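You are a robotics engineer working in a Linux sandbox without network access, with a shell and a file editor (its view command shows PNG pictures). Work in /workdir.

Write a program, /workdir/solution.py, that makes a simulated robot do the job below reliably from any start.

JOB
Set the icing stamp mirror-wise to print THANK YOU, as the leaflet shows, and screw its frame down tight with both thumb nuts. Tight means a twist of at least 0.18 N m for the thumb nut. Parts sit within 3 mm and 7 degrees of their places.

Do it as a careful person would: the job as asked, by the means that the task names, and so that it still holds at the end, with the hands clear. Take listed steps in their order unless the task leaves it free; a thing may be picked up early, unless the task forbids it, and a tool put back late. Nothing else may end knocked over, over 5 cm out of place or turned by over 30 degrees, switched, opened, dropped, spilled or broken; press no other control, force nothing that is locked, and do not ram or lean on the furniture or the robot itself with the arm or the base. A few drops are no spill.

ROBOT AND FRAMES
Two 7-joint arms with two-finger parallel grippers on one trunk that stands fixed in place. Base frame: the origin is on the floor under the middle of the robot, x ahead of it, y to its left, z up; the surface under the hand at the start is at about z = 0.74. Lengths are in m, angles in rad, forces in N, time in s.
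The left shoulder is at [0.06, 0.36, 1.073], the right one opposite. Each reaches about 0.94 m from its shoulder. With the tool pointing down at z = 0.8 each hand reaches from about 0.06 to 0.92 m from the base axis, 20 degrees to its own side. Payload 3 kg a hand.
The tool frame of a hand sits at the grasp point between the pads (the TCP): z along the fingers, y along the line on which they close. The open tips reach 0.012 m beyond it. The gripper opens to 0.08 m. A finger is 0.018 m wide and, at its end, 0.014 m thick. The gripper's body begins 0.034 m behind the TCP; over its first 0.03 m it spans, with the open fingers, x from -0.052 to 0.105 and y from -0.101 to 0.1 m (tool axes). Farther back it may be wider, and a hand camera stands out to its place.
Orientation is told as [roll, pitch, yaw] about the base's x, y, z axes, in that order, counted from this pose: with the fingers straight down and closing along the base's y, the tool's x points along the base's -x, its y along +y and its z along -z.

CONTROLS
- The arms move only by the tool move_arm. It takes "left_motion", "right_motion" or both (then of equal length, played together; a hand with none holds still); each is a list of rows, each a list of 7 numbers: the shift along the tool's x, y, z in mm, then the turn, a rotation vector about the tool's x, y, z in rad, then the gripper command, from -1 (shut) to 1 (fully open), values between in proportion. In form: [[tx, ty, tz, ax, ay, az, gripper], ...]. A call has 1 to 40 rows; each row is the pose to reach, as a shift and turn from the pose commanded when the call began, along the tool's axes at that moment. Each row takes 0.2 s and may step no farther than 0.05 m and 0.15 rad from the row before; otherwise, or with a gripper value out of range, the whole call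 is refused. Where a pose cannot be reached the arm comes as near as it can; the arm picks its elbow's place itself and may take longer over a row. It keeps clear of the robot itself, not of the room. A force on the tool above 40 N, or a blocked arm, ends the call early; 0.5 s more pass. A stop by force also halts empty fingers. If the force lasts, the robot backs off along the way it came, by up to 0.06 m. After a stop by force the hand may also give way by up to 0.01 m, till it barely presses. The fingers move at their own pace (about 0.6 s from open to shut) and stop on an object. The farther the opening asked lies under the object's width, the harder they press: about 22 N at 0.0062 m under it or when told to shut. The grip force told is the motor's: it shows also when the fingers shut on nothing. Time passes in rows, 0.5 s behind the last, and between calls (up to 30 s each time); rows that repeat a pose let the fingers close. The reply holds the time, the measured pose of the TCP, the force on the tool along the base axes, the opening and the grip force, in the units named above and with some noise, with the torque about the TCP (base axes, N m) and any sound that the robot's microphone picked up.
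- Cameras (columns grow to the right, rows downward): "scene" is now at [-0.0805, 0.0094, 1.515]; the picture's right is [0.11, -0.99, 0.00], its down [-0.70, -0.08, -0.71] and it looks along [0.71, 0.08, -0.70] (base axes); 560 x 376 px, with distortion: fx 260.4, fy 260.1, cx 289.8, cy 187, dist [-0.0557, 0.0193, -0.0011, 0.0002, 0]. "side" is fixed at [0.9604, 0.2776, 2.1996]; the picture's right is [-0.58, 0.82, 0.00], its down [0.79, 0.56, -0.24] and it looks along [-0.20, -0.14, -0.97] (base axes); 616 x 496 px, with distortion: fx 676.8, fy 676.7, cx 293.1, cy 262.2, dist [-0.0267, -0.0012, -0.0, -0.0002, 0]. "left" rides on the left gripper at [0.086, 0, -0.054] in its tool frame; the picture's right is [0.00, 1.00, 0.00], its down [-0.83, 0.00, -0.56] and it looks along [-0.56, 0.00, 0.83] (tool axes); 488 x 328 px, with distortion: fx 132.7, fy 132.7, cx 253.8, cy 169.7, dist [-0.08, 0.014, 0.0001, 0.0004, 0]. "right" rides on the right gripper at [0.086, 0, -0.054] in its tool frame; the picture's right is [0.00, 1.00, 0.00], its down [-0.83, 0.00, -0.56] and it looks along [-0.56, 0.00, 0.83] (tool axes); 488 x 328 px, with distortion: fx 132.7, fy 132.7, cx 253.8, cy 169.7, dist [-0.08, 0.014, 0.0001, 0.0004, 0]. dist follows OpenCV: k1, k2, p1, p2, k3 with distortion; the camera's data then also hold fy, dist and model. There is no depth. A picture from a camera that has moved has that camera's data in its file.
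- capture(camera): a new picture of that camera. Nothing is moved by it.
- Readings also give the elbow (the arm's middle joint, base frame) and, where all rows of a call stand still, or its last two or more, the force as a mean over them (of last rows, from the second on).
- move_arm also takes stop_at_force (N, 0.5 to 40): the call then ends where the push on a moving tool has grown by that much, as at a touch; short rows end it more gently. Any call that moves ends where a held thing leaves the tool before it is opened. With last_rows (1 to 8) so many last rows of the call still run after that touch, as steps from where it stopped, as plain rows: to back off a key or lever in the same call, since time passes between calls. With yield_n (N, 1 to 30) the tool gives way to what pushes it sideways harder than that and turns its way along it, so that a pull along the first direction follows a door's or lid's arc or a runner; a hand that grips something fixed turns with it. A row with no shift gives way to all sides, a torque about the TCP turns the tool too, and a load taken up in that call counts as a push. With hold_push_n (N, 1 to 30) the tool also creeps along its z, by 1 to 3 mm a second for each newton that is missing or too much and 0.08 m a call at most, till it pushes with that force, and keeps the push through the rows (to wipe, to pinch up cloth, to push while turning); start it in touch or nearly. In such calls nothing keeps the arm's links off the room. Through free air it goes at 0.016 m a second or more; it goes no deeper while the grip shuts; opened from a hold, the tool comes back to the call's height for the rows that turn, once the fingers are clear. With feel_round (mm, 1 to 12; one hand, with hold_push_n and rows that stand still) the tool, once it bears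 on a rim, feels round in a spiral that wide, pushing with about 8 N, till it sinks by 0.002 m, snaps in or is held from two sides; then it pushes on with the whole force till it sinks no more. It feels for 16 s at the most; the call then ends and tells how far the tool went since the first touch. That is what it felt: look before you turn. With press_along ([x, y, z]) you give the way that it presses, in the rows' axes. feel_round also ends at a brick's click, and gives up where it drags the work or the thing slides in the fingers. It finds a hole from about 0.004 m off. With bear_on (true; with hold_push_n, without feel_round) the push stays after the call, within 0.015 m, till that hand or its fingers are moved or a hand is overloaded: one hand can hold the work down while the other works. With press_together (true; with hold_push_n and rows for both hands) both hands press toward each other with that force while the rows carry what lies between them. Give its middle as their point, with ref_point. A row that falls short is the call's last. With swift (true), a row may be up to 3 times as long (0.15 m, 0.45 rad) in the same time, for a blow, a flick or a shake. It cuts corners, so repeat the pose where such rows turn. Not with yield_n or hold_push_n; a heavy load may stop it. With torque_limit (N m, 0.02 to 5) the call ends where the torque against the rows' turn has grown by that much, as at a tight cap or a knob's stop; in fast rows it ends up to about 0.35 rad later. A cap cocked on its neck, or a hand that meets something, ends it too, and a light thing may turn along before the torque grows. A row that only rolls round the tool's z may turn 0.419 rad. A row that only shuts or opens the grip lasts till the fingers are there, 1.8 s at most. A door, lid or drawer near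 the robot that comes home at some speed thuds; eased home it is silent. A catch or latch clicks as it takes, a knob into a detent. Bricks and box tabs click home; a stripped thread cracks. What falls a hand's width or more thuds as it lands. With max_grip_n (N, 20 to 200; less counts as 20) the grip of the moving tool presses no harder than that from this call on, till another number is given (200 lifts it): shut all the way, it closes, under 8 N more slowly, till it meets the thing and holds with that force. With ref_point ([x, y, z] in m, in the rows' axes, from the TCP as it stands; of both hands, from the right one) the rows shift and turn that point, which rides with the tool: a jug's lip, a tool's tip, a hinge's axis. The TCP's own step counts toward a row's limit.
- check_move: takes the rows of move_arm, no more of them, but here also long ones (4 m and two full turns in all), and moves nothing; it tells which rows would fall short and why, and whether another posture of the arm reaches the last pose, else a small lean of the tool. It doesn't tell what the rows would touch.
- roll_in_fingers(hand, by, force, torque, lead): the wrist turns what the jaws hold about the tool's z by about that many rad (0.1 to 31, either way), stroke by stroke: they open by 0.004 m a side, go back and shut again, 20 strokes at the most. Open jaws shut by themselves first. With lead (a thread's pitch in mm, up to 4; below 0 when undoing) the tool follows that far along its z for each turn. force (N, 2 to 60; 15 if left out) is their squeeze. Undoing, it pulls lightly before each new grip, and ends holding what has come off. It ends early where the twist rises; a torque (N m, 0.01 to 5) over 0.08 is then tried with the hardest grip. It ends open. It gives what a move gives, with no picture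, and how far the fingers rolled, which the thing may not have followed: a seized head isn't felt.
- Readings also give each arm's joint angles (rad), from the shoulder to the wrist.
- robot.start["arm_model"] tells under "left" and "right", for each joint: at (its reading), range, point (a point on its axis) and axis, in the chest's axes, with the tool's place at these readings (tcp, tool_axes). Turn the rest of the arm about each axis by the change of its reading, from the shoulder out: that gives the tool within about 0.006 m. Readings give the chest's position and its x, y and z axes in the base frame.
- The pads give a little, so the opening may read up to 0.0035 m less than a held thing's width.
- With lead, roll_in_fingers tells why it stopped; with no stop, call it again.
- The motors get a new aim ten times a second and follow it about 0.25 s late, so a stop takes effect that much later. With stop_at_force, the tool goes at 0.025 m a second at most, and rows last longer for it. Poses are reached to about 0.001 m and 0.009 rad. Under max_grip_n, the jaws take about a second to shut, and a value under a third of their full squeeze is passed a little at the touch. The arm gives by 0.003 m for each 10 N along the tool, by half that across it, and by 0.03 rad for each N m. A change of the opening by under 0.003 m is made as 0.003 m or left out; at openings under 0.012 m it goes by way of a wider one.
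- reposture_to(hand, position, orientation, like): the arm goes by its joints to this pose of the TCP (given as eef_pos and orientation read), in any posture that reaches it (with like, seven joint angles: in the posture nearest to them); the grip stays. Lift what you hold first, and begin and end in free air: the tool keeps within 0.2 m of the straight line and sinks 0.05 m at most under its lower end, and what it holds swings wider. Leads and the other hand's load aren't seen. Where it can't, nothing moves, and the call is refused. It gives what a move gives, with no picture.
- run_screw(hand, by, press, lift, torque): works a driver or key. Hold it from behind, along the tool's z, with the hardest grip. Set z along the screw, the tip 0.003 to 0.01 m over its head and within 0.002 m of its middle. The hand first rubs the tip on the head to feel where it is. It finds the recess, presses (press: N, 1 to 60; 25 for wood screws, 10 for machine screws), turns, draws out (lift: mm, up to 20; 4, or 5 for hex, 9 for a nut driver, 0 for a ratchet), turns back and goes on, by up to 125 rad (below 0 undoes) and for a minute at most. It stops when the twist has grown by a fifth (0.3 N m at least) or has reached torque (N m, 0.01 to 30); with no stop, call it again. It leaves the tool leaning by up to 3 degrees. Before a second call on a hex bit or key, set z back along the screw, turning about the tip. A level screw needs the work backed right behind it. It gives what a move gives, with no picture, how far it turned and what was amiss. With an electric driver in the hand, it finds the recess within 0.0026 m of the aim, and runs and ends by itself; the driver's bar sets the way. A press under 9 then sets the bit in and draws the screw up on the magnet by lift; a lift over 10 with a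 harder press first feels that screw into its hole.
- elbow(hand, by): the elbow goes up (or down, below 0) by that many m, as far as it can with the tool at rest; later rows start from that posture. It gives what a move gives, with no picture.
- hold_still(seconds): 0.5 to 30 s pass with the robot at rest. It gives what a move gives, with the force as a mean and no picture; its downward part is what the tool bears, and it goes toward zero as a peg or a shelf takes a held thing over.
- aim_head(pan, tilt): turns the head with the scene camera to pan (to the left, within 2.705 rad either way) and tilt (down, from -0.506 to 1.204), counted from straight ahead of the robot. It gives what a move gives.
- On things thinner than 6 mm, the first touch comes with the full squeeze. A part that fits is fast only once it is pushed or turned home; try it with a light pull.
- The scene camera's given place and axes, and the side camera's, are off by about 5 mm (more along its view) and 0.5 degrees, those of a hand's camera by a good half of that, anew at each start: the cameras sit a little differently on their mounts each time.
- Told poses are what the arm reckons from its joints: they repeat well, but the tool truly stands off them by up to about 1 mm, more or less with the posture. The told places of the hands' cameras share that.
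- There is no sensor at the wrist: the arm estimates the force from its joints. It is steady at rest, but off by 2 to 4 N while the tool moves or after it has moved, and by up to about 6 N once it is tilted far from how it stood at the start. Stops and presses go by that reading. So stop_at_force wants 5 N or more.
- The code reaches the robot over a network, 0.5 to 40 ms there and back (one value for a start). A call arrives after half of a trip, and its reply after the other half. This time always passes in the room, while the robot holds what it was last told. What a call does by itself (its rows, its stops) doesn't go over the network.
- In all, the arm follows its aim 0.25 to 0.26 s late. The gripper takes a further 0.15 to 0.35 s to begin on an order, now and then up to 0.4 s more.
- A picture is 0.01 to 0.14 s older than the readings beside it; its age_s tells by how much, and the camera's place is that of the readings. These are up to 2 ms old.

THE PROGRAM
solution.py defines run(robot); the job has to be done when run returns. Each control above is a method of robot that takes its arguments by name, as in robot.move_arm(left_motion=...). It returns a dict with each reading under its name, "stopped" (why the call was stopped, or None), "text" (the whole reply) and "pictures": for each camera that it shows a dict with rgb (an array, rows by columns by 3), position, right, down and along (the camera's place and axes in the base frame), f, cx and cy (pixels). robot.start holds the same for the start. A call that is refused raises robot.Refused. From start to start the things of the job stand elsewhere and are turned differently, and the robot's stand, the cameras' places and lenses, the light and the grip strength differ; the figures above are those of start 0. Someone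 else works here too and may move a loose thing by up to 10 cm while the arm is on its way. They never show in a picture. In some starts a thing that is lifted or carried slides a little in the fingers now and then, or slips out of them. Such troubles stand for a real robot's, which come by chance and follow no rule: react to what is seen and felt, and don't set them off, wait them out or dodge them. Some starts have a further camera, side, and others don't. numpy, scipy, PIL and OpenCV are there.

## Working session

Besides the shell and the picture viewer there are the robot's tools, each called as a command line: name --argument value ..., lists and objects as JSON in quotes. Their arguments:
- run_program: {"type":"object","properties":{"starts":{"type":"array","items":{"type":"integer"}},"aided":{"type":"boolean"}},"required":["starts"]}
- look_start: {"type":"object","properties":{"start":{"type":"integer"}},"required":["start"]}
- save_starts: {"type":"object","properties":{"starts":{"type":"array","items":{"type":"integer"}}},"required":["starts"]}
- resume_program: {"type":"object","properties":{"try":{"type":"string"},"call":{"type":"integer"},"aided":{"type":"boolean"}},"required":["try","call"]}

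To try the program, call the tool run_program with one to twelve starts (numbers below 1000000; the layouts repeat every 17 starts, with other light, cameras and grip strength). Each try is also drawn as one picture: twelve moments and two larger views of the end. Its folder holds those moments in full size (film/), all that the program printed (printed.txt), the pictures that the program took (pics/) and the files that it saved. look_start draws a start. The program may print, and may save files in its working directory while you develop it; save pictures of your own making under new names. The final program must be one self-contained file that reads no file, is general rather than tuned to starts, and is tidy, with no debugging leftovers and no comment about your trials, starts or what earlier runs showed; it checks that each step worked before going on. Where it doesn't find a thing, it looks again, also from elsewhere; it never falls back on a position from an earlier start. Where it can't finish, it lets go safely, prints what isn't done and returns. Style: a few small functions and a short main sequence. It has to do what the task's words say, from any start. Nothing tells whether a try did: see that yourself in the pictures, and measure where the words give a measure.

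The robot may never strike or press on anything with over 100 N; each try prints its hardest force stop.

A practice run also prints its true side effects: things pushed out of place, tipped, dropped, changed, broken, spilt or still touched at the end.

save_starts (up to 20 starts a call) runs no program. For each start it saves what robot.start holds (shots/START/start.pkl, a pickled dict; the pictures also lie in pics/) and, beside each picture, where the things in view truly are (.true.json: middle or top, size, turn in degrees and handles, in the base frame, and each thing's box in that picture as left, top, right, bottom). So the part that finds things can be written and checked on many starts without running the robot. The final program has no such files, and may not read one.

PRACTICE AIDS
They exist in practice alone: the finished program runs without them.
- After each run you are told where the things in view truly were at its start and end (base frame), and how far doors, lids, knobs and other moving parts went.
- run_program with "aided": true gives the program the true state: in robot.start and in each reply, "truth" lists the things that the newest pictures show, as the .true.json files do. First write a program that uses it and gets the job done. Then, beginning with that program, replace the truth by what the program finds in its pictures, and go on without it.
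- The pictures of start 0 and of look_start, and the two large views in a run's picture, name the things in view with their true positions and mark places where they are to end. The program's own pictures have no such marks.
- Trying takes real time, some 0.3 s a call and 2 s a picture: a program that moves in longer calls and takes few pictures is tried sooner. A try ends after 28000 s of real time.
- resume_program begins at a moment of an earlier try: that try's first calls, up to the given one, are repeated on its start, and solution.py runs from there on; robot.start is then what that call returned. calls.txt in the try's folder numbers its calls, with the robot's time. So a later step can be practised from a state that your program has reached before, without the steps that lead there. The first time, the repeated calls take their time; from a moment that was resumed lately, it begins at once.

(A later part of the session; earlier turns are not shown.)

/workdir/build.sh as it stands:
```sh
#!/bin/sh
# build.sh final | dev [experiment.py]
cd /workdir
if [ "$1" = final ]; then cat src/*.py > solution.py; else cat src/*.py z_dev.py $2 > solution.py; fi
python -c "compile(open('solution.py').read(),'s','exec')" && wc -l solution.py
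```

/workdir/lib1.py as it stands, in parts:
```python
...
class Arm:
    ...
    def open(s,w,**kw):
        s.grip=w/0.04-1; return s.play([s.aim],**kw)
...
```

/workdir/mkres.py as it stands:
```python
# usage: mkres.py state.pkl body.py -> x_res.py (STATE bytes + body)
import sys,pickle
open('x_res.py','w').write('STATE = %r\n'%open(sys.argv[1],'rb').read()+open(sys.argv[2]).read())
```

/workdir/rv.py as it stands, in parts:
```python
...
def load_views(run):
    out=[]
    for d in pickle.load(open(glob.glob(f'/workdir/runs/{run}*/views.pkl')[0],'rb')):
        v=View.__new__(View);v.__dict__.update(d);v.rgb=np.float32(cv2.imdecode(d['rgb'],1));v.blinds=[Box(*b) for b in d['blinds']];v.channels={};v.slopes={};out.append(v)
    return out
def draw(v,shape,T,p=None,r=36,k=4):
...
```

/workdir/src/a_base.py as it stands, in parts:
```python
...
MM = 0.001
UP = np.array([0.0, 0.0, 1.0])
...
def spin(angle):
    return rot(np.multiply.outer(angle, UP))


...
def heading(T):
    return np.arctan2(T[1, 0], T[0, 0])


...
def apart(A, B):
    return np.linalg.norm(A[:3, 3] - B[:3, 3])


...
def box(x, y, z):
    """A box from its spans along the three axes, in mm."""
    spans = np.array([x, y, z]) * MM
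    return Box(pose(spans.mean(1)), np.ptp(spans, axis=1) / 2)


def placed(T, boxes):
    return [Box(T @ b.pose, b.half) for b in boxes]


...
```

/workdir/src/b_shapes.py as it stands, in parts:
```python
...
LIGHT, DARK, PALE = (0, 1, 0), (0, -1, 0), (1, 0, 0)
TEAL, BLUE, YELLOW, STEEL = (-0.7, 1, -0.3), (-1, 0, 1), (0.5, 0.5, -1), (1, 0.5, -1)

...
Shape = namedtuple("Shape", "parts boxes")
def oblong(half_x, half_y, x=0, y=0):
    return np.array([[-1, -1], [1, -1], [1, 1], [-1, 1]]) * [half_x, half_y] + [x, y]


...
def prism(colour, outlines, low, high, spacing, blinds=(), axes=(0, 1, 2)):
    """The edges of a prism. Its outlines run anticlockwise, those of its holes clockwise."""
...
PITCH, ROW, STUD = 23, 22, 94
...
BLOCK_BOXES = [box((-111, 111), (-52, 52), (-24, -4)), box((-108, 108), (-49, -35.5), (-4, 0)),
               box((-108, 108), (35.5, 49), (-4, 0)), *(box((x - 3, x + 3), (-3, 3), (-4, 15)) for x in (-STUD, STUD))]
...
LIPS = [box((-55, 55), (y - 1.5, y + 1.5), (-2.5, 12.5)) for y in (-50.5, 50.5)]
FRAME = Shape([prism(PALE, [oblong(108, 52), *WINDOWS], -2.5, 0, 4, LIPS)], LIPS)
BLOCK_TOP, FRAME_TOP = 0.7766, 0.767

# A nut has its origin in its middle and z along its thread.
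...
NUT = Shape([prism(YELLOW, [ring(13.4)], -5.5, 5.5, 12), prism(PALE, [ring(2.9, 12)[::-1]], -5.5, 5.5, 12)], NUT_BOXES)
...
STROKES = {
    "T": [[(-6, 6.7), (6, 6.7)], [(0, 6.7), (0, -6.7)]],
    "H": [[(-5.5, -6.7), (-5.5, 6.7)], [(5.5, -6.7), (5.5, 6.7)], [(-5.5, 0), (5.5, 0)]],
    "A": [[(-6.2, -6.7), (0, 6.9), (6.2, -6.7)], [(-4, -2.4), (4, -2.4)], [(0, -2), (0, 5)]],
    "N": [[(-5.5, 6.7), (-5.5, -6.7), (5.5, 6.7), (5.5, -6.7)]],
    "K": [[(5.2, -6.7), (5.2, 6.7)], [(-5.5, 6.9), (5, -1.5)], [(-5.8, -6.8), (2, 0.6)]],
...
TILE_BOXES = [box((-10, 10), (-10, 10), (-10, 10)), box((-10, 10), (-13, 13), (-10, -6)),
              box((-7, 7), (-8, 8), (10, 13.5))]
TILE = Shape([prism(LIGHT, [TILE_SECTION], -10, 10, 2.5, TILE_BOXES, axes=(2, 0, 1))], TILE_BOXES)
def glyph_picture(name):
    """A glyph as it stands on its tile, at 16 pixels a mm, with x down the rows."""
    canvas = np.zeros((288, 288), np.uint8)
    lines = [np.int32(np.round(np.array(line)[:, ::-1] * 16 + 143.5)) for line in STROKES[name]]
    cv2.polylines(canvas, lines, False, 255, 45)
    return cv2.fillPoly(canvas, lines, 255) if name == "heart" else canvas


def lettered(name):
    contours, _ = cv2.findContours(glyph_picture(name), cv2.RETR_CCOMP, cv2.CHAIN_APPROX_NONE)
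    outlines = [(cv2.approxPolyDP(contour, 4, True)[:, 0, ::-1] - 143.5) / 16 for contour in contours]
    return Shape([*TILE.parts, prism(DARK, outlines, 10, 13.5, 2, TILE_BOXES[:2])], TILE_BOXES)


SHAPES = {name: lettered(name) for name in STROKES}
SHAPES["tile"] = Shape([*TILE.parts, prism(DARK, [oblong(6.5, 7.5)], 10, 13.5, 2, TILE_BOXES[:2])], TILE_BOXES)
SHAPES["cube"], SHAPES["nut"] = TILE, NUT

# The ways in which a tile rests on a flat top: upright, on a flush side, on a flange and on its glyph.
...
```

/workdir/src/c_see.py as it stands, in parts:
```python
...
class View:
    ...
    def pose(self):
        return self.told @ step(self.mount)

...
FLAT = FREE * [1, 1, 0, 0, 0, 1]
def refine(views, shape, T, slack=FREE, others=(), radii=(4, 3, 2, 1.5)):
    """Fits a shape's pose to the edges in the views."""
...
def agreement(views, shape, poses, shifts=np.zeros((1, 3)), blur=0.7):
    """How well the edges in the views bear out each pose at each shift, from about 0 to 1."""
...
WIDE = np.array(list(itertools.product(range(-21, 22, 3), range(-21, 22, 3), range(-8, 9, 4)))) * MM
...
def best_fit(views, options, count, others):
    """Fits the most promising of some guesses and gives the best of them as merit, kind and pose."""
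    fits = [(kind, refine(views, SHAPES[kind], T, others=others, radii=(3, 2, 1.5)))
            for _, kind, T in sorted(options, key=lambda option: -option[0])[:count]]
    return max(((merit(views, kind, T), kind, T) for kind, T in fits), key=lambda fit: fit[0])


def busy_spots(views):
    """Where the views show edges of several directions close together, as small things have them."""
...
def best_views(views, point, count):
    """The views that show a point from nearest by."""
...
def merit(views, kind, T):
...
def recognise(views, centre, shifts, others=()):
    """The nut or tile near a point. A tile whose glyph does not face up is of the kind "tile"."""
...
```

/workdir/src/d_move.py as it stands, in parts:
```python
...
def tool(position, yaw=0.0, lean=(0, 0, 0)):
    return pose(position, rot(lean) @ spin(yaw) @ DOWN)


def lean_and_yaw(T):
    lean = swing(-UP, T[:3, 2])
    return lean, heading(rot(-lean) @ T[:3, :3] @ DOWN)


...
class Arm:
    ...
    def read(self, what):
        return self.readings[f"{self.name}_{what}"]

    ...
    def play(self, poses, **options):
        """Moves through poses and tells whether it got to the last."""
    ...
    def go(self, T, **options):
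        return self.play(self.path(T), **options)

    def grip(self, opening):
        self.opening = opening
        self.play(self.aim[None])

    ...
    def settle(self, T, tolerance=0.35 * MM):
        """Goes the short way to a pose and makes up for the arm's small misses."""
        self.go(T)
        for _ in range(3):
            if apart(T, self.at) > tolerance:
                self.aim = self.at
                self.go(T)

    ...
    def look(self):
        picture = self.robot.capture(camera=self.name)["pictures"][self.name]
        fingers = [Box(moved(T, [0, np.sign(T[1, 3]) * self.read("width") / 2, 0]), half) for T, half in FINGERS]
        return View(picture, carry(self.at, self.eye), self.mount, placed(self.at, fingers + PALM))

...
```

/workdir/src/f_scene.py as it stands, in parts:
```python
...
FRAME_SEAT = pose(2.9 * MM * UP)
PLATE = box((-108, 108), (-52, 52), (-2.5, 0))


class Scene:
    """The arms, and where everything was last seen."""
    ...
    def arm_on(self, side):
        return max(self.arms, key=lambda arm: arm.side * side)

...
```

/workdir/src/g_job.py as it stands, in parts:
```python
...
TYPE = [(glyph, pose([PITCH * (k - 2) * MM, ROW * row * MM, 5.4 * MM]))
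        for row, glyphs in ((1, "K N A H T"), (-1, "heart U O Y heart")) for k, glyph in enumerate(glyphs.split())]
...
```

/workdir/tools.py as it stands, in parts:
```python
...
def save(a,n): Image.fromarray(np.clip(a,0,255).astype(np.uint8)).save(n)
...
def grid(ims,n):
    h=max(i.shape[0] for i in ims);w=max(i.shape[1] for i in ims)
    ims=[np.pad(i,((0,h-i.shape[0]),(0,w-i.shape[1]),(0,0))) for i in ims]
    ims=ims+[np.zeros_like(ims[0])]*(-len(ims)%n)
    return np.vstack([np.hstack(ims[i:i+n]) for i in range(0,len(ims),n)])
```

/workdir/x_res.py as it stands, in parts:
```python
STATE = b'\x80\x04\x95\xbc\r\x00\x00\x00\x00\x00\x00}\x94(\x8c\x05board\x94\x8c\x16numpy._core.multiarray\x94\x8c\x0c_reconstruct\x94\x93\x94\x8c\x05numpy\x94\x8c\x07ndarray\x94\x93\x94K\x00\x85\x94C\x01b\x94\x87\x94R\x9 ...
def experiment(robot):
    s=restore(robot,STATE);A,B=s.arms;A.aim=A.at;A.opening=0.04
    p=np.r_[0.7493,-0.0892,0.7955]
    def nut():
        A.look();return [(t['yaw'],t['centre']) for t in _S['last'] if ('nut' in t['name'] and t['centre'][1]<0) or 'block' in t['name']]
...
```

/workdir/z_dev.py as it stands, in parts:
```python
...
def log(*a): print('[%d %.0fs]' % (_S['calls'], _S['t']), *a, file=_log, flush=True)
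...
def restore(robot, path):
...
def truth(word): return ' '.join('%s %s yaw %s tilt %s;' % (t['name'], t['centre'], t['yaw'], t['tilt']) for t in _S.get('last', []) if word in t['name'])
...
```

```bash
cd /workdir; cut -c1-220 runs/024_start15/log.txt | grep -v "move_arm\|in hand"; grep move_arm runs/024_start15/log.txt | cut -c1-300 | sed -n '1,3p;$p'
```

```text
[1 0s] [(-91.0, [0.749, 0.005, 0.771]), (89.0, [0.749, -0.089, 0.785])]
[7 1171s] lim 0.1 stopped False turned 57 m -0.09 0.0261 37.5 [(-90.0, [0.75, 0.004, 0.771]), (33.0, [0.749, -0.09, 0.785])]
[16 1183s] lim 0.1 stopped False turned 57 m -0.13 0.0261 38.0 [(-90.0, [0.75, 0.004, 0.771]), (-24.0, [0.749, -0.09, 0.785])]
[25 1192s] lim 0.1 stopped True turned 8 m 0.13 0.0261 37.7 [(-90.0, [0.75, 0.004, 0.771]), (-32.0, [0.749, -0.09, 0.785])]
[32 1198s] lim 0.1 stopped True turned 2 m 0.09 0.0258 38.3 [(-90.0, [0.75, 0.004, 0.771]), (-34.0, [0.749, -0.09, 0.785])]
[41 1205s] lim 0.14 stopped True turned 10 m 0.06 0.0258 38.0 [(-90.0, [0.75, 0.004, 0.771]), (-43.0, [0.749, -0.09, 0.785])]
[50 1215s] lim 0.14 stopped True turned 20 m 0.15 0.0255 37.9 [(-90.0, [0.75, 0.004, 0.771]), (-63.0, [0.749, -0.09, 0.785])]
[56 1224s] lim 0.18 stopped False turned 34 m 0.09 0.0258 37.6 [(-90.0, [0.75, 0.004, 0.771]), (-98.0, [0.749, -0.09, 0.785])]
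[65 1234s] lim 0.18 stopped True turned 18 m 0.16 0.0255 38.0 [(-90.0, [0.75, 0.004, 0.771]), (-115.0, [0.749, -0.09, 0.785])]
[74 1246s] lim 0.22 stopped True turned 26 m 0.21 0.0261 37.7 [(-90.0, [0.75, 0.004, 0.771]), (-141.0, [0.749, -0.09, 0.785])]
[80 1254s] lim 0.22 stopped False turned 34 m 0.00 0.0261 38.1 [(-91.0, [0.75, 0.004, 0.771]), (-175.0, [0.749, -0.09, 0.785])]
[89 1266s] lim 0.26 stopped True turned 24 m -0.04 0.0261 38.4 [(-91.0, [0.749, 0.004, 0.771]), (161.0, [0.748, -0.09, 0.785])]
[98 1274s] lim 0.26 stopped True turned 6 m 0.11 0.0255 38.0 [(-91.0, [0.75, 0.004, 0.771]), (161.0, [0.749, -0.09, 0.785])]
[104 1281s] lim 0.3 stopped True turned 8 m 0.02 0.0255 38.3 [(-91.0, [0.75, 0.004, 0.771]), (160.0, [0.749, -0.09, 0.785])]
[110 1292s] lim 0.3 stopped False turned 34 m 0.09 0.0255 38.4 [(-91.0, [0.749, 0.004, 0.771]), (137.0, [0.748, -0.09, 0.785])]
[116 1297s] lim 0.35 stopped True turned 3 m -0.07 0.0255 37.8 [(-91.0, [0.749, 0.004, 0.771]), (137.0, [0.748, -0.09, 0.785])]
[122 1302s] lim 0.35 stopped True turned 4 m 0.00 0.0255 37.3 [(-91.0, [0.749, 0.004, 0.771]), (136.0, [0.748, -0.09, 0.785])]
[128 1309s] lim 0.4 stopped True turned 11 m -0.19 0.0255 37.7 [(-91.0, [0.749, 0.004, 0.771]), (130.0, [0.748, -0.09, 0.785])]
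[135 1317s] lim 0.4 stopped True turned 11 m -0.17 0.0255 38.0 [(-91.0, [0.749, 0.004, 0.771]), (129.0, [0.748, -0.09, 0.785])]
[142 1328s] lim 0.5 stopped False turned 33 m 0.32 0.0258 38.3 [(-91.0, [0.749, 0.004, 0.771]), (112.0, [0.747, -0.09, 0.785])]
[151 1338s] lim 0.5 stopped True turned 9 m -0.03 0.0258 37.8 [(-91.0, [0.749, 0.003, 0.771]), (108.0, [0.747, -0.091, 0.785])]
[158 1348s] lim 0.7 stopped False turned 34 m 0.18 0.0255 38.1 [(-92.0, [0.748, 0.003, 0.771]), (105.0, [0.746, -0.091, 0.785])]
[167 1360s] lim 0.7 stopped False turned 34 m 0.31 0.0255 37.2 [(-92.0, [0.747, 0.003, 0.771]), (104.0, [0.744, -0.091, 0.785])]
[168 1362s] END real 628 cpu 2 pictures 23 elbows 0.2621 -0.3001 0
[24 1192s]     move_arm ['stopped in row 4 (right hand): the torque grew by the amount asked; the commanded pose is now the measured one']
[31 1198s]     move_arm ['stopped in row 3 (right hand): the torque grew by the amount asked; the commanded pose is now the measured one']
[40 1205s]     move_arm ['stopped in row 7 (right hand): the torque grew by the amount asked; the commanded pose is now the measured one']
[150 1338s]     move_arm ['stopped in row 7 (right hand): the torque grew by the amount asked; the commanded pose is now the measured one']
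```

```bash
cd /workdir
for r in 008 009; do echo == $r; awk '/^def run/,0' runs/${r}_start0/solution.py | cut -c1-220; cut -c1-330 runs/${r}_start0/printed.txt | tail -22; done
```

```text
== 008
def run(robot):
    L=Arm(robot,'left');R=Arm(robot,'right')
    R.go(tool([0.48,-0.36,1.0]))
    L.grip=-0.65
    fy=np.radians(-86.6);f=np.array([0.6135,0.1078,0]);g=rz(fy)@[0,-0.0508,0]
    L.go(tool(f+g+[0,0,0.82],fy));L.go(tool(f+g+[0,0,0.780],fy));shot(L,'a');r=L.open(0);print(r['left_width'],r['left_gripper_force'])
    L.go(tool(f+g+[0,0,0.79],fy),step=0.005);tr(L,'stamp frame')
    L.go(tool(f+g+[0,0,0.825],fy),step=0.01);tr(L,'stamp frame');r=robot.hold_still(seconds=3);print(r['left_mean force'],r['left_width']);tr(L,'stamp frame')
    yaw=np.radians(-89.4);c=np.array([0.7504,0.0774,0]);g=rz(yaw)@[0,-0.0508,0]
    L.go(tool(c+g+[0,0,0.825],yaw),step=0.02);tr(L,'stamp frame')
    L.go(tool(c+g+[0,0,0.812],yaw),step=0.02);tr(L,'stamp frame')
    r=L.go(tool(c+g+[0,0,0.785],yaw),stop_at_force=7,step=0.002);print(L.at[:3,3],r['stopped'],extra(r));tr(L,'stamp')
    L.open(0.012);L.go(tool(c+g+[0,0,0.83],yaw));tr(L,'stamp')
    L.grip=0.2
    L.go(tool([0.62,0.3,0.83],0));n=[t for t in truth(L) if 'nut' in t['name'] and t['centre'][1]>0.1][0]['centre']
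    L.go(tool([n[0],n[1],0.80],0));n=[t for t in truth(L) if 'nut' in t['name'] and t['centre'][1]>0.1][0]['centre']
    L.go(tool([n[0],n[1],0.80],0));L.go(tool([n[0],n[1],0.766],0));r=L.open(0);print(r['left_width']);L.go(tool([n[0],n[1],0.83],0));shot(L,'nut')
    s=c+rz(yaw)@[-0.094,0,0]
    L.go(tool(s+[0,0,0.83],0));L.go(tool(s+[0,0,0.81],0));tr(L,'nut')
    r=L.go(tool(s+[0,0,0.79],0),stop_at_force=7,step=0.002);print(L.at[:3,3],r['stopped'],extra(r));tr(L,'nut')
    for k in range(4):
        r=robot.roll_in_fingers(hand='left',by=12,lead=1.0,torque=0.25);print(r['text'] if k==0 else extra(r),r['t'],r['stopped'],r['left_eef_pos'],r['left_contact_force']);tr(L,'nut');tr(L,'block')
right_mean force: [-0.29, 1.0, 1.41]
right_moment: [0.01, -0.13, -0.04]
right_width: 0.0799
right_gripper_force: 0.0
right_joint angles: [0.045, -0.286, -0.044, 2.581, -0.017, 0.846, 0.014]
right_elbow: [0.0501, -0.3639, 1.3989]
chest position: [0.0001, -0.0, 1.0731]
chest axes: [[1.0, 0.0, 0.0], [0.0, 1.0, 0.0], [0.0, 0.0, 1.0]]
head pan, tilt: [0.112, 0.78]
fingers rolled: 12.008
strokes: 5 73.5 None [0.7493, 0.1703, 0.7981] [0.9, 2.0, 0.0]
[([0.749, 0.17, 0.789], -179.0, 0), ([0.577, -0.07, 0.757], -97.0, 0)]
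[([0.749, 0.076, 0.771], 90.0, 0)]
['fingers rolled: 12.008', 'strokes: 5'] 122.6 None [0.7491, 0.1701, 0.7972] [-1.1, 1.2, -1.0]
[([0.748, 0.17, 0.787], -146.0, 0), ([0.577, -0.07, 0.757], -97.0, 0)]
[([0.748, 0.076, 0.771], 90.0, 0)]
['fingers rolled: 12.008', 'strokes: 6'] 171.8 None [0.7476, 0.1695, 0.7959] [-1.1, -1.4, 1.6]
[([0.747, 0.169, 0.785], -114.0, 0), ([0.577, -0.07, 0.757], -97.0, 0)]
[([0.748, 0.075, 0.771], 90.0, 0)]
['heard: thud', 'fingers rolled: 11.868', 'strokes: 9'] 235.5 None [0.7479, 0.169, 0.7958] [0.0, 0.3, 0.2]
[([0.738, 0.178, 0.785], -46.0, 0), ([0.577, -0.07, 0.757], -97.0, 0)]
[([0.735, 0.272, 0.771], -88.0, 0)]
== 009
def run(robot):
    L=Arm(robot,'left');R=Arm(robot,'right')
    R.grip=-1
    c=np.array([0.7485,0.076,0]);yaw=np.radians(-89.4)
    p=c+rz(yaw)@[0.095,-0.034,0]
    R.go(tool([0.65,-0.1,0.86],1.57));R.go(tool(p+[0,0,0.83],1.57));R.go(tool(p+[0,0,0.795],1.57))
    r=R.play([R.aim]*5,hold_push_n=12,bear_on=True);print(R.at[:3,3],r['right_contact_force'],extra(r))
    for k in range(2):
        r=robot.roll_in_fingers(hand='left',by=20,lead=1.0,torque=0.25);print(extra(r),r['t'],r['stopped'],r['left_eef_pos'],r['left_orientation'],r['left_moment'],r['right_contact_force']);tr(L,'nut');tr(L,'block')
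        if r['stopped']: break
    L.r=r;L.aim=L.at
    L.go(tool(L.at[:3,3],0));L.open(0)
    y=0
    for k in range(24):
        y-=0.05
        r=L.play([tool(L.aim[:3,3],y)]*3);m=r['left_moment'][2]
        print('%.2f'%y,r['left_orientation'][2],m,extra(r),[t['yaw'] for t in r['truth'] if 'nut' in t['name']][:1] if 'truth' in r else '', end=' | ')
        if k%4==3: tr(L,'nut')
    tr(L,'block')
[ 0.7168 -0.0193  0.7916] [-2.8, -1.1, 12.3] []
['fingers rolled: 13.648', 'strokes: 7', 'stopped: the twist at the wrist rose to the torque asked for'] 186.9 the twist at the wrist rose to the torque asked for [0.7478, 0.17, 0.7981] [-0.024, -0.005, -2.918] [-0.11, -0.04, 0.1] [-0.3, 1.2, 11.7]
[([0.748, 0.17, 0.785], 121.0, 0), ([0.577, -0.07, 0.757], -97.0, 0)]
[([0.748, 0.076, 0.771], 90.0, 0)]
-0.05 -0.04 0.12 [] [121.0] | -0.10 -0.093 0.03 [] [121.0] | -0.15 -0.15 -0.02 [] [121.0] | -0.20 -0.192 0.05 [] [121.0] | [([0.748, 0.17, 0.785], 121.0, 0), ([0.577, -0.07, 0.757], -97.0, 0)]
-0.25 -0.244 0.15 [] [121.0] | -0.30 -0.288 0.23 [] [121.0] | -0.35 -0.34 0.2 [] [120.0] | -0.40 -0.391 0.2 [] [120.0] | [([0.748, 0.17, 0.785], 120.0, 0), ([0.577, -0.07, 0.757], -97.0, 0)]
-0.45 -0.44 0.2 [] [119.0] | -0.50 -0.492 0.11 [] [119.0] | -0.55 -0.539 0.13 [] [119.0] | -0.60 -0.592 0.12 [] [119.0] | [([0.748, 0.17, 0.785], 119.0, 0), ([0.577, -0.07, 0.757], -97.0, 0)]
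-0.65 -0.646 0.08 [] [119.0] | -0.70 -0.695 0.11 [] [119.0] | -0.75 -0.744 0.05 [] [119.0] | -0.80 -0.793 0.13 [] [119.0] | [([0.748, 0.17, 0.785], 119.0, 0), ([0.577, -0.07, 0.757], -97.0, 0)]
-0.85 -0.841 0.23 [] [119.0] | -0.90 -0.888 0.27 [] [118.0] | -0.95 -0.939 0.27 [] [118.0] | -1.00 -0.988 0.24 [] [118.0] | [([0.748, 0.17, 0.785], 118.0, 0), ([0.577, -0.07, 0.757], -97.0, 0)]
-1.05 -1.035 0.26 [] [118.0] | -1.10 -1.092 0.22 [] [118.0] | -1.15 -1.138 0.17 [] [118.0] | -1.20 -1.19 0.19 [] [118.0] | [([0.748, 0.17, 0.785], 118.0, 0), ([0.577, -0.07, 0.757], -97.0, 0)]
[([0.748, 0.076, 0.771], 90.0, 0)]
```

```bash
cd /workdir && grep -n "roll_in" -B3 runs/009_start0/calls.txt | head -12
cat > x6.py <<'E'
def experiment(robot):
    s=restore(robot,STATE);A=s.arm_on(1);A.aim=A.at;A.opening=0.04
    def nut():
        A.look();return [(t['yaw']) for t in _S['last'] if ('nut' in t['name'] and t['centre'][1]>0.1) or 'block' in t['name']]
    log(nut())
    A.readings=robot.roll_in_fingers(hand='left',by=9,lead=1.0);A.aim=A.at
    log(nut(),truth('nut'))
    p=np.r_[0.748,0.170,0.7955]
    def stroke(lim,step,n):
        A.opening=0.034;A.go(tool(p,0.4));A.settle(tool(p,0.4),0.7*MM);m0=A.read('moment')[2];y0=lean_and_yaw(A.at)[1];A.opening=0
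        r=A.play(tool(p,0.4-step*np.r_[[0]*5,np.arange(1,n+1)]),torque_limit=lim);m1=A.read('moment')[2];f=A.read('gripper_force');y1=lean_and_yaw(A.at)[1]
        A.grip(0.034)
        log('lim',lim,'stopped',not r,'turned %.0f'%np.degrees(y0-y1),'m %.2f %.2f %.2f'%(m0,m1,A.read('moment')[2]),f,nut());return not r
    for lim in (0.1,0.13,0.16,0.19,0.22,0.25,0.28,0.31):
        n=0
        for k in range(8):
            n+=stroke(lim,0.05,16)
            if n==3 or (lim>0.2 and k==3): break
    for k in range(4): stroke(1,0.05,16)
    for k in range(4): stroke(1,0.14,12)
E
python mkres.py runs/022_start15/state_145.pkl x6.py && ./build.sh dev x_res.py
```

```text
32-32 31.7 s capture
33-33 33.7 s move_arm
34-34 33.7 s capture
35:35 73.5 s roll_in_fingers
36-36 73.5 s capture
37-37 73.5 s capture
38:38 122.6 s roll_in_fingers
--
40-40 126.8 s move_arm
41-41 127.5 s move_arm
42-42 129.0 s move_arm
43:43 186.9 s roll_in_fingers
1366 solution.py
```

resume_program --try "009_start0" --call 42 --aided true

```text
start 0: the program ran to its end; ended at 485 s after 214 calls; force stops 0; side effects: stamp frame is still touched; picture: runs/025_start0/film.png
truly, at the start (base frame, m): stamp block middle [0.751, 0.077, 0.771], turned 90.0 degrees; letter t tile middle [0.625, 0.406, 0.764], turned 47.0 degrees; letter h tile middle [0.524, 0.017, 0.75], turned 38.0 degrees; letter a tile middle [0.852, -0.027, 0.764], turned 162.0 degrees; letter n tile middle [0.852, 0.404, 0.764], turned -169.0 degrees; letter k tile middle [0.69, 0.387, 0.764], turned 93.0 degrees; heart tile middle [0.63, -0.111, 0.764], turned 24.0 degrees; letter y tile middle [0.856, -0.093, 0.764], turned -84.0 degrees; letter o tile middle [0.731, 0.274, 0.764], turned 31.0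 degrees; letter u tile middle [0.751, -0.197, 0.758], turned -32.0 degrees; heart tile middle [0.784, 0.4, 0.764], turned -60.0 degrees; stamp frame middle [0.614, 0.107, 0.771], turned -87.0 degrees; thumb nut middle [0.579, 0.34, 0.757], turned 149.0 degrees; thumb nut middle [0.577, -0.07, 0.757], turned -97.0 degrees; frame rest middle [0.614, 0.107, 0.758], turned -87.0 degrees; blue prep board middle [0.709, 0.113, 0.746], turned -87.0 degrees
truly, at the end (base frame, m): stamp block middle [0.748, 0.076, 0.771], turned 90.0 degrees; letter t tile middle [0.625, 0.405, 0.764], turned 47.0 degrees; letter h tile middle [0.524, 0.017, 0.75], turned 38.0 degrees; letter a tile middle [0.852, -0.027, 0.764], turned 162.0 degrees; letter n tile middle [0.852, 0.404, 0.764], turned -169.0 degrees; letter k tile middle [0.69, 0.387, 0.764], turned 93.0 degrees; heart tile middle [0.63, -0.111, 0.764], turned 24.0 degrees; letter y tile middle [0.856, -0.093, 0.764], turned -84.0 degrees; letter o tile middle [0.731, 0.274, 0.764], turned 31.0 degrees; letter u tile middle [0.751, -0.2, 0.757], turned -33.0 degrees; heart tile middle [0.784, 0.399, 0.764], turned -60.0 degrees; stamp frame middle [0.749, 0.076, 0.784], turned -90.0 degrees; thumb nut middle [0.749, 0.17, 0.785], turned 107.0 degrees; thumb nut middle [0.577, -0.07, 0.757], turned -97.0 degrees; blue prep board middle [0.709, 0.113, 0.746], turned -87.0 degrees; frame rest middle [0.612, 0.107, 0.758], turned -87.0 degrees
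```

```bash
cd /workdir; cut -c1-160 runs/025_start0/log.txt | grep -v "move_arm\|in hand"
```

```text
[1 0s] [90.0, -146.0]
[2 167s]     roll_in_fingers ['fingers rolled: 9.006', 'strokes: 5']
[3 167s] [91.0, 54.0] thumb nut [0.747, 0.17, 0.785] yaw 54.0 tilt 0; thumb nut [0.577, -0.07, 0.757] yaw -97.0 tilt 0;
[9 177s] lim 0.1 stopped True turned 15 m -0.08 -0.03 -0.01 22.3 [90.0, 40.0]
[14 184s] lim 0.1 stopped True turned 2 m -0.02 0.02 -0.02 22.0 [90.0, 37.0]
[19 193s] lim 0.1 stopped False turned 46 m 0.07 0.02 0.07 21.9 [90.0, -9.0]
[24 202s] lim 0.1 stopped False turned 46 m 0.09 0.08 0.05 22.6 [90.0, -55.0]
[29 212s] lim 0.1 stopped False turned 46 m 0.08 0.03 0.01 21.8 [90.0, -100.0]
[34 224s] lim 0.1 stopped True turned 38 m 0.08 0.18 0.17 21.6 [90.0, -138.0]
[39 233s] lim 0.13 stopped False turned 46 m 0.10 -0.01 0.03 22.2 [90.0, 176.0]
[44 242s] lim 0.13 stopped False turned 46 m 0.15 0.06 -0.04 21.9 [90.0, 141.0]
[51 250s] lim 0.13 stopped True turned 3 m 0.17 0.08 0.14 21.8 [90.0, 140.0]
[56 256s] lim 0.13 stopped True turned 3 m 0.12 0.10 0.15 21.8 [90.0, 135.0]
[61 262s] lim 0.13 stopped True turned 0 m 0.15 0.10 0.11 21.7 [90.0, 133.0]
[67 268s] lim 0.16 stopped True turned 2 m 0.13 0.15 0.14 21.7 [90.0, 129.0]
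[72 273s] lim 0.16 stopped True turned 1 m 0.11 0.03 0.13 21.7 [90.0, 128.0]
[77 278s] lim 0.16 stopped True turned 5 m 0.14 0.02 0.09 21.6 [90.0, 124.0]
[82 283s] lim 0.19 stopped True turned 4 m 0.15 0.08 0.13 21.8 [90.0, 123.0]
[90 290s] lim 0.19 stopped True turned 5 m 0.13 0.01 0.09 22.2 [90.0, 123.0]
[95 296s] lim 0.19 stopped True turned 4 m 0.11 -0.03 0.09 22.2 [90.0, 123.0]
[100 301s] lim 0.22 stopped True turned 5 m 0.03 0.03 0.18 21.9 [90.0, 123.0]
[105 306s] lim 0.22 stopped True turned 11 m 0.16 0.05 0.07 22.4 [90.0, 119.0]
[110 312s] lim 0.22 stopped True turned 10 m 0.04 0.00 0.05 21.9 [90.0, 119.0]
[115 318s] lim 0.25 stopped True turned 11 m 0.01 0.00 0.05 22.2 [90.0, 118.0]
[120 327s] lim 0.25 stopped False turned 45 m 0.12 0.26 0.08 22.0 [90.0, 115.0]
[125 337s] lim 0.25 stopped True turned 23 m 0.06 0.03 0.10 22.0 [90.0, 114.0]
[130 343s] lim 0.25 stopped True turned 13 m 0.03 0.02 0.21 21.9 [90.0, 115.0]
[135 350s] lim 0.28 stopped True turned 16 m 0.11 0.12 0.18 22.2 [90.0, 114.0]
[140 356s] lim 0.28 stopped True turned 17 m 0.08 0.13 0.12 22.1 [90.0, 114.0]
[145 365s] lim 0.28 stopped False turned 45 m 0.07 0.24 0.04 22.4 [90.0, 113.0]
[150 372s] lim 0.28 stopped True turned 16 m 0.04 0.08 0.11 21.7 [90.0, 113.0]
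[155 381s] lim 0.31 stopped False turned 45 m 0.09 0.19 0.09 21.8 [89.0, 112.0]
[160 392s] lim 0.31 stopped False turned 45 m 0.08 0.05 -0.02 21.7 [89.0, 111.0]
[165 402s] lim 0.31 stopped False turned 46 m 0.06 0.05 0.00 22.9 [89.0, 110.0]
[172 412s] lim 0.31 stopped True turned 19 m 0.11 0.25 0.09 22.1 [89.0, 110.0]
[177 420s] lim 1 stopped False turned 46 m 0.12 0.09 0.12 22.2 [89.0, 109.0]
[182 429s] lim 1 stopped False turned 46 m 0.12 0.06 0.09 22.1 [89.0, 109.0]
[187 438s] lim 1 stopped False turned 46 m 0.08 0.03 0.03 22.0 [89.0, 108.0]
[193 447s] lim 1 stopped False turned 45 m 0.12 0.02 0.04 22.4 [89.0, 107.0]
[198 456s] lim 1 stopped False turned 96 m 0.10 0.18 0.12 22.6 [90.0, 108.0]
[203 465s] lim 1 stopped False turned 96 m 0.13 0.19 0.16 22.1 [90.0, 108.0]
[209 475s] lim 1 stopped False turned 96 m 0.08 0.05 0.02 21.6 [90.0, 107.0]
[214 485s] lim 1 stopped False turned 96 m 0.05 0.05 0.03 22.0 [90.0, 107.0]
[214 485s] END real 1039 cpu 2 pictures 42 elbows 0.3182 -0.2412 0
```

```bash
cd /workdir
cat > t9.py <<'E'
exec(open('/workdir/rv.py').read())
V=load_views('022')
def glyph_outlines(name):
    contours, _ = cv2.findContours(glyph_picture(name), cv2.RETR_CCOMP, cv2.CHAIN_APPROX_NONE)
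    return [(cv2.approxPolyDP(contour, 4, True)[:, 0, ::-1] - 143.5) / 16 for contour in contours]
LET=prism(DARK,[o+seat[:2,3]/MM for g,seat in TYPE for o in glyph_outlines(g)],15.4,18.9,2)
COVER=placed(FRAME_SEAT,[PLATE,*LIPS])
BASE=prism((1,0,-1),[oblong(111,52)],-24,-4,4,COVER)
T0=pose([0.750,0.0048,BLOCK_TOP],spin(np.radians(-90)))
rng=np.random.default_rng(0)
for name,sh in (('let',Shape([LET],[])),('base',Shape([BASE],[])),('both',Shape([BASE,LET],[]))):
    print(name)
    for v in V:
        if v.call in (29,49,71,94,102,127,136,147,149):
            T=refine([v],sh,T0,FLAT,radii=(3,2,1.5));ok=0
            for k in range(10):
                S=refine([v],sh,T0@pose(np.r_[rng.uniform(-4,4,2),0]*MM,spin(np.radians(rng.uniform(-2,2)))),FLAT,radii=(8,5,3,2,1.5));ok+=apart(S,T)<0.5*MM
            print(v.call,(T[:2,3]*1e3).round(1),'%.2f'%np.degrees(heading(T)),'%.2f'%agreement([v],sh,T[None]).item(),ok,[t['centre'][:2] for t in v.truth if 'block' in t['name']])
ims=[draw(v,sh,T0,r=None,k=3)[300:750,600:] for v in V if v.call in (127,136)]
save(grid(ims,2),'/workdir/v/a.png')
E
python t9.py
```

```text
let
29 [750.4   6.2] -90.02 0.73 10 [[0.75, 0.007]]
49 [749.9   5.8] -89.99 0.76 10 [[0.75, 0.007]]
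71 [749.9   5.8] -90.01 0.76 10 [[0.75, 0.007]]
94 [749.9   5.6] -90.00 0.75 10 [[0.75, 0.007]]
102 [749.3   5.7] -90.11 0.75 10 [[0.751, 0.006]]
127 [749.6   6.7] -89.57 0.77 10 [[0.751, 0.006]]
136 [749.2   6.3] -89.63 0.74 10 [[0.75, 0.005]]
147 [750.4   7. ] -89.80 0.69 10 [[0.75, 0.005]]
149 [749.3   5.5] -90.31 0.84 8 [[0.749, 0.005]]
base
29 [749.4   6.2] -89.66 0.92 7 [[0.75, 0.007]]
49 [750.3   6.8] -89.83 0.96 10 [[0.75, 0.007]]
71 [750.3   6.7] -89.66 0.96 10 [[0.75, 0.007]]
94 [750.3   6.5] -89.72 0.96 10 [[0.75, 0.007]]
102 [750.    5.5] -89.98 0.96 10 [[0.751, 0.006]]
127 [749.9   5.5] -89.55 0.96 10 [[0.751, 0.006]]
136 [749.5   5.1] -89.68 0.96 10 [[0.75, 0.005]]
147 [750.    4.3] -89.86 0.93 10 [[0.75, 0.005]]
149 [750.    4.8] -90.00 0.00 0 [[0.749, 0.005]]
both
29 [750.4   6.2] -89.84 0.78 10 [[0.75, 0.007]]
49 [750.2   5.9] -89.86 0.83 10 [[0.75, 0.007]]
71 [750.2   6. ] -89.73 0.83 10 [[0.75, 0.007]]
94 [750.2   5.7] -89.74 0.82 10 [[0.75, 0.007]]
102 [749.8   5.6] -90.00 0.82 10 [[0.751, 0.006]]
127 [749.8   6.6] -89.56 0.83 10 [[0.751, 0.006]]
136 [749.4   6.1] -89.70 0.81 10 [[0.75, 0.005]]
147 [750.1   6.9] -89.90 0.74 9 [[0.75, 0.005]]
149 [749.3   5.5] -90.31 0.84 9 [[0.749, 0.005]]
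```

View /workdir/v/a.png

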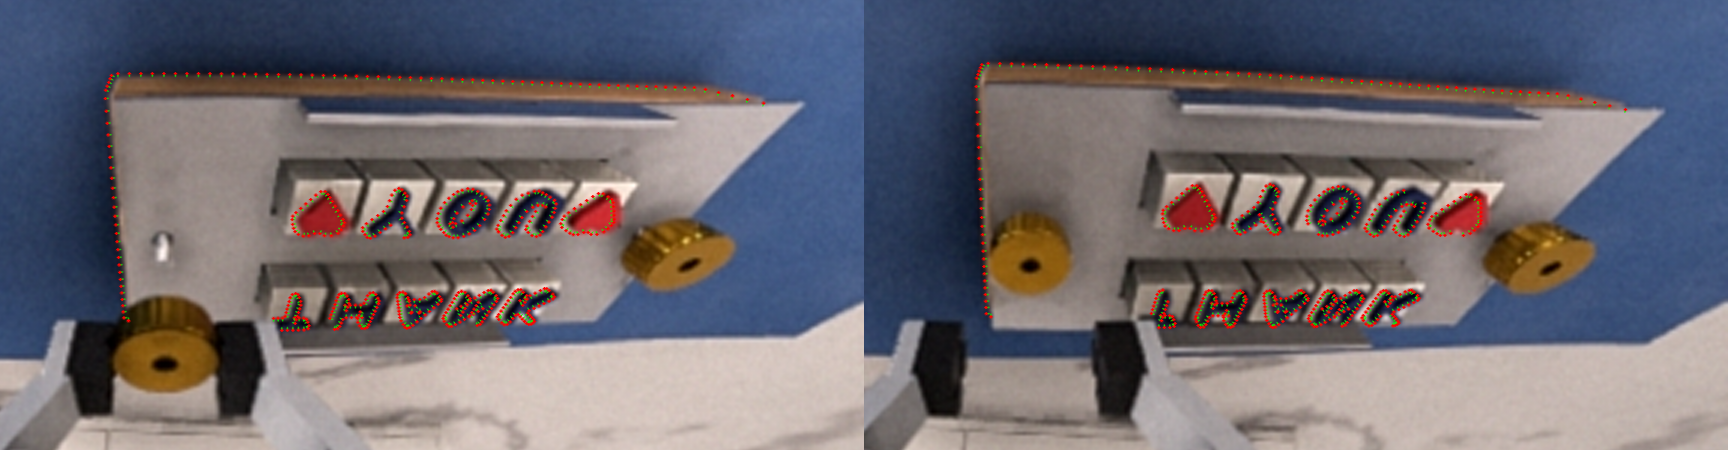

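```bash
cd /workdir && python - <<'E'
p='/workdir/src/b_shapes.py';s=open(p).read()
s=s.replace('TEAL, BLUE, YELLOW, STEEL = (-0.7, 1, -0.3), (-1, 0, 1), (0.5, 0.5, -1), (1, 0.5, -1)','TEAL, BLUE, YELLOW, STEEL, WOOD = (-0.7, 1, -0.3), (-1, 0, 1), (0.5, 0.5, -1), (1, 0.5, -1), (1, 0, -1)')
s=s.replace('''BLOCK_TOP, FRAME_TOP = 0.7766, 0.767
''','''PLATE = box((-108, 108), (-52, 52), (-2.5, 0))
BLOCK_TOP, FRAME_TOP = 0.7766, 0.767
FRAME_SEAT = pose(2.9 * MM * UP)
''')
s=s.replace('''def lettered(name):
    contours, _ = cv2.findContours(glyph_picture(name), cv2.RETR_CCOMP, cv2.CHAIN_APPROX_NONE)
    outlines = [(cv2.approxPolyDP(contour, 4, True)[:, 0, ::-1] - 143.5) / 16 for contour in contours]
    return Shape([*TILE.parts, prism(DARK, outlines, 10, 13.5, 2, TILE_BOXES[:2])], TILE_BOXES)


SHAPES = {name: lettered(name) for name in STROKES}
SHAPES["tile"] = Shape([*TILE.parts, prism(DARK, [oblong(6.5, 7.5)], 10, 13.5, 2, TILE_BOXES[:2])], TILE_BOXES)
SHAPES["cube"], SHAPES["nut"] = TILE, NUT
''','''def glyph_outlines(name):
    contours, _ = cv2.findContours(glyph_picture(name), cv2.RETR_CCOMP, cv2.CHAIN_APPROX_NONE)
    return [(cv2.approxPolyDP(contour, 4, True)[:, 0, ::-1] - 143.5) / 16 for contour in contours]


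def lettered(outlines):
    return Shape([*TILE.parts, prism(DARK, outlines, 10, 13.5, 2, TILE_BOXES[:2])], TILE_BOXES)


SHAPES = {name: lettered(glyph_outlines(name)) for name in STROKES}
SHAPES.update(tile=lettered([oblong(6.5, 7.5)]), cube=TILE, nut=NUT)
''')
s+='''
# The glyphs and their seats on the block as the leaflet shows them, from the robot's left: the far row first.
TYPE = [(glyph, pose([PITCH * (k - 2) * MM, ROW * row * MM, 5.4 * MM]))
        for row, glyphs in ((1, "K N A H T"), (-1, "heart U O Y heart")) for k, glyph in enumerate(glyphs.split())]

# What shows of the block under the frame: its wooden base and the glyphs.
LETTERING = [outline + seat[:2, 3] / MM for glyph, seat in TYPE for outline in glyph_outlines(glyph)]
STAMP = Shape([prism(WOOD, [oblong(111, 52)], -24, -4, 2, placed(FRAME_SEAT, [PLATE, *LIPS])),
               prism(DARK, LETTERING, 15.4, 18.9, 4)], BLOCK_BOXES)
'''
open(p,'w').write(s)
E
cat > t9.py <<'E'
exec(open('/workdir/rv.py').read())
V=load_views('022')
T0=pose([0.750,0.0048,BLOCK_TOP],spin(np.radians(-90)))
for v in V:
    if v.call in (102,136,147,149,151):
        T=refine([v],STAMP,T0,FLAT,radii=(8,5,3,2,1.5));side=1 if v.hand=='left' else -1
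        out=[]
        for z0 in (8.6,11.5,14.8):
          for slack in ([0,0,5,0,0,0],[.5,.5,5,0,0,0],[5,5,5,0,0,0]):
            N=refine([v],NUT,T@pose([-side*0.094,0,z0*MM]),np.array(slack)*MM,radii=(5,3,2,1.5));out.append(N[2,3]*1e3)
        print(v.call,(T[:2,3]*1e3).round(1),'%.2f'%np.degrees(heading(T)),'%.2f'%agreement([v],STAMP,T[None]).item(),np.round(out,1),'%.2f'%merit([v],'nut',N),[t['centre'][2] for t in v.truth if 'nut' in t['name'] and (t['centre'][1]>0)==(side>0)])
V=load_views('020');S=[v for v in V if v.tag=='survey' and v.call<=80]
for v in S: v.mount=np.array(v.mount)
sp=busy_spots(S);U=np.array([0.728,-0.326,0.75]);d=np.linalg.norm(sp[:,:2]-U[:2],axis=1);print(len(sp),d.argmin(),(sp[d.argmin()]-U)*1e3)
c=np.r_[sp[d.argmin(),:2],0.757];close=best_views(S,c,4);f=recognise(close,c,WIDE);print(f[:2],(f[2][:3,3]-U)*1e3)
TU=pose(U,spin(np.radians(-159)));print(best_fit(close,[(0,'U',TU)],1,())[:2])
save(grid([draw(v,SHAPES['U'],TU,k=5) for v in close],4),'v/a.png')
E
python t9.py
```

```text
102 [749.9   5.7] -89.97 0.83 [789.7 789.  787.  789.7 789.1 787.  789.7 789.1 787. ] 0.88 [0.791]
136 [749.4   6.1] -89.70 0.81 [790.4 789.4 786.9 790.4 789.5 786.9 790.4 789.5 786.9] 0.89 [0.791]
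147 [750.1   6.9] -89.89 0.74 [788.7 788.  786.8 788.7 788.  786.8 788.7 788.  786.8] 0.81 [0.788]
149 [749.4   5.5] -90.29 0.87 [786.2 785.4 783.8 786.2 785.4 783.8 786.2 785.7 783.8] 0.78 [0.785]
151 [749.1   5.9] -90.51 0.51 [784.3 784.  782.7 784.3 783.9 782.7 792.5 792.5 793.3] 0.04 [0.785]
42 12 [-1.   4.5 10. ]
(np.float64(0.19629122422732453), 'tile') [-6.85 19.39 15.96]
(np.float64(0.48073431365078684), 'U')
```

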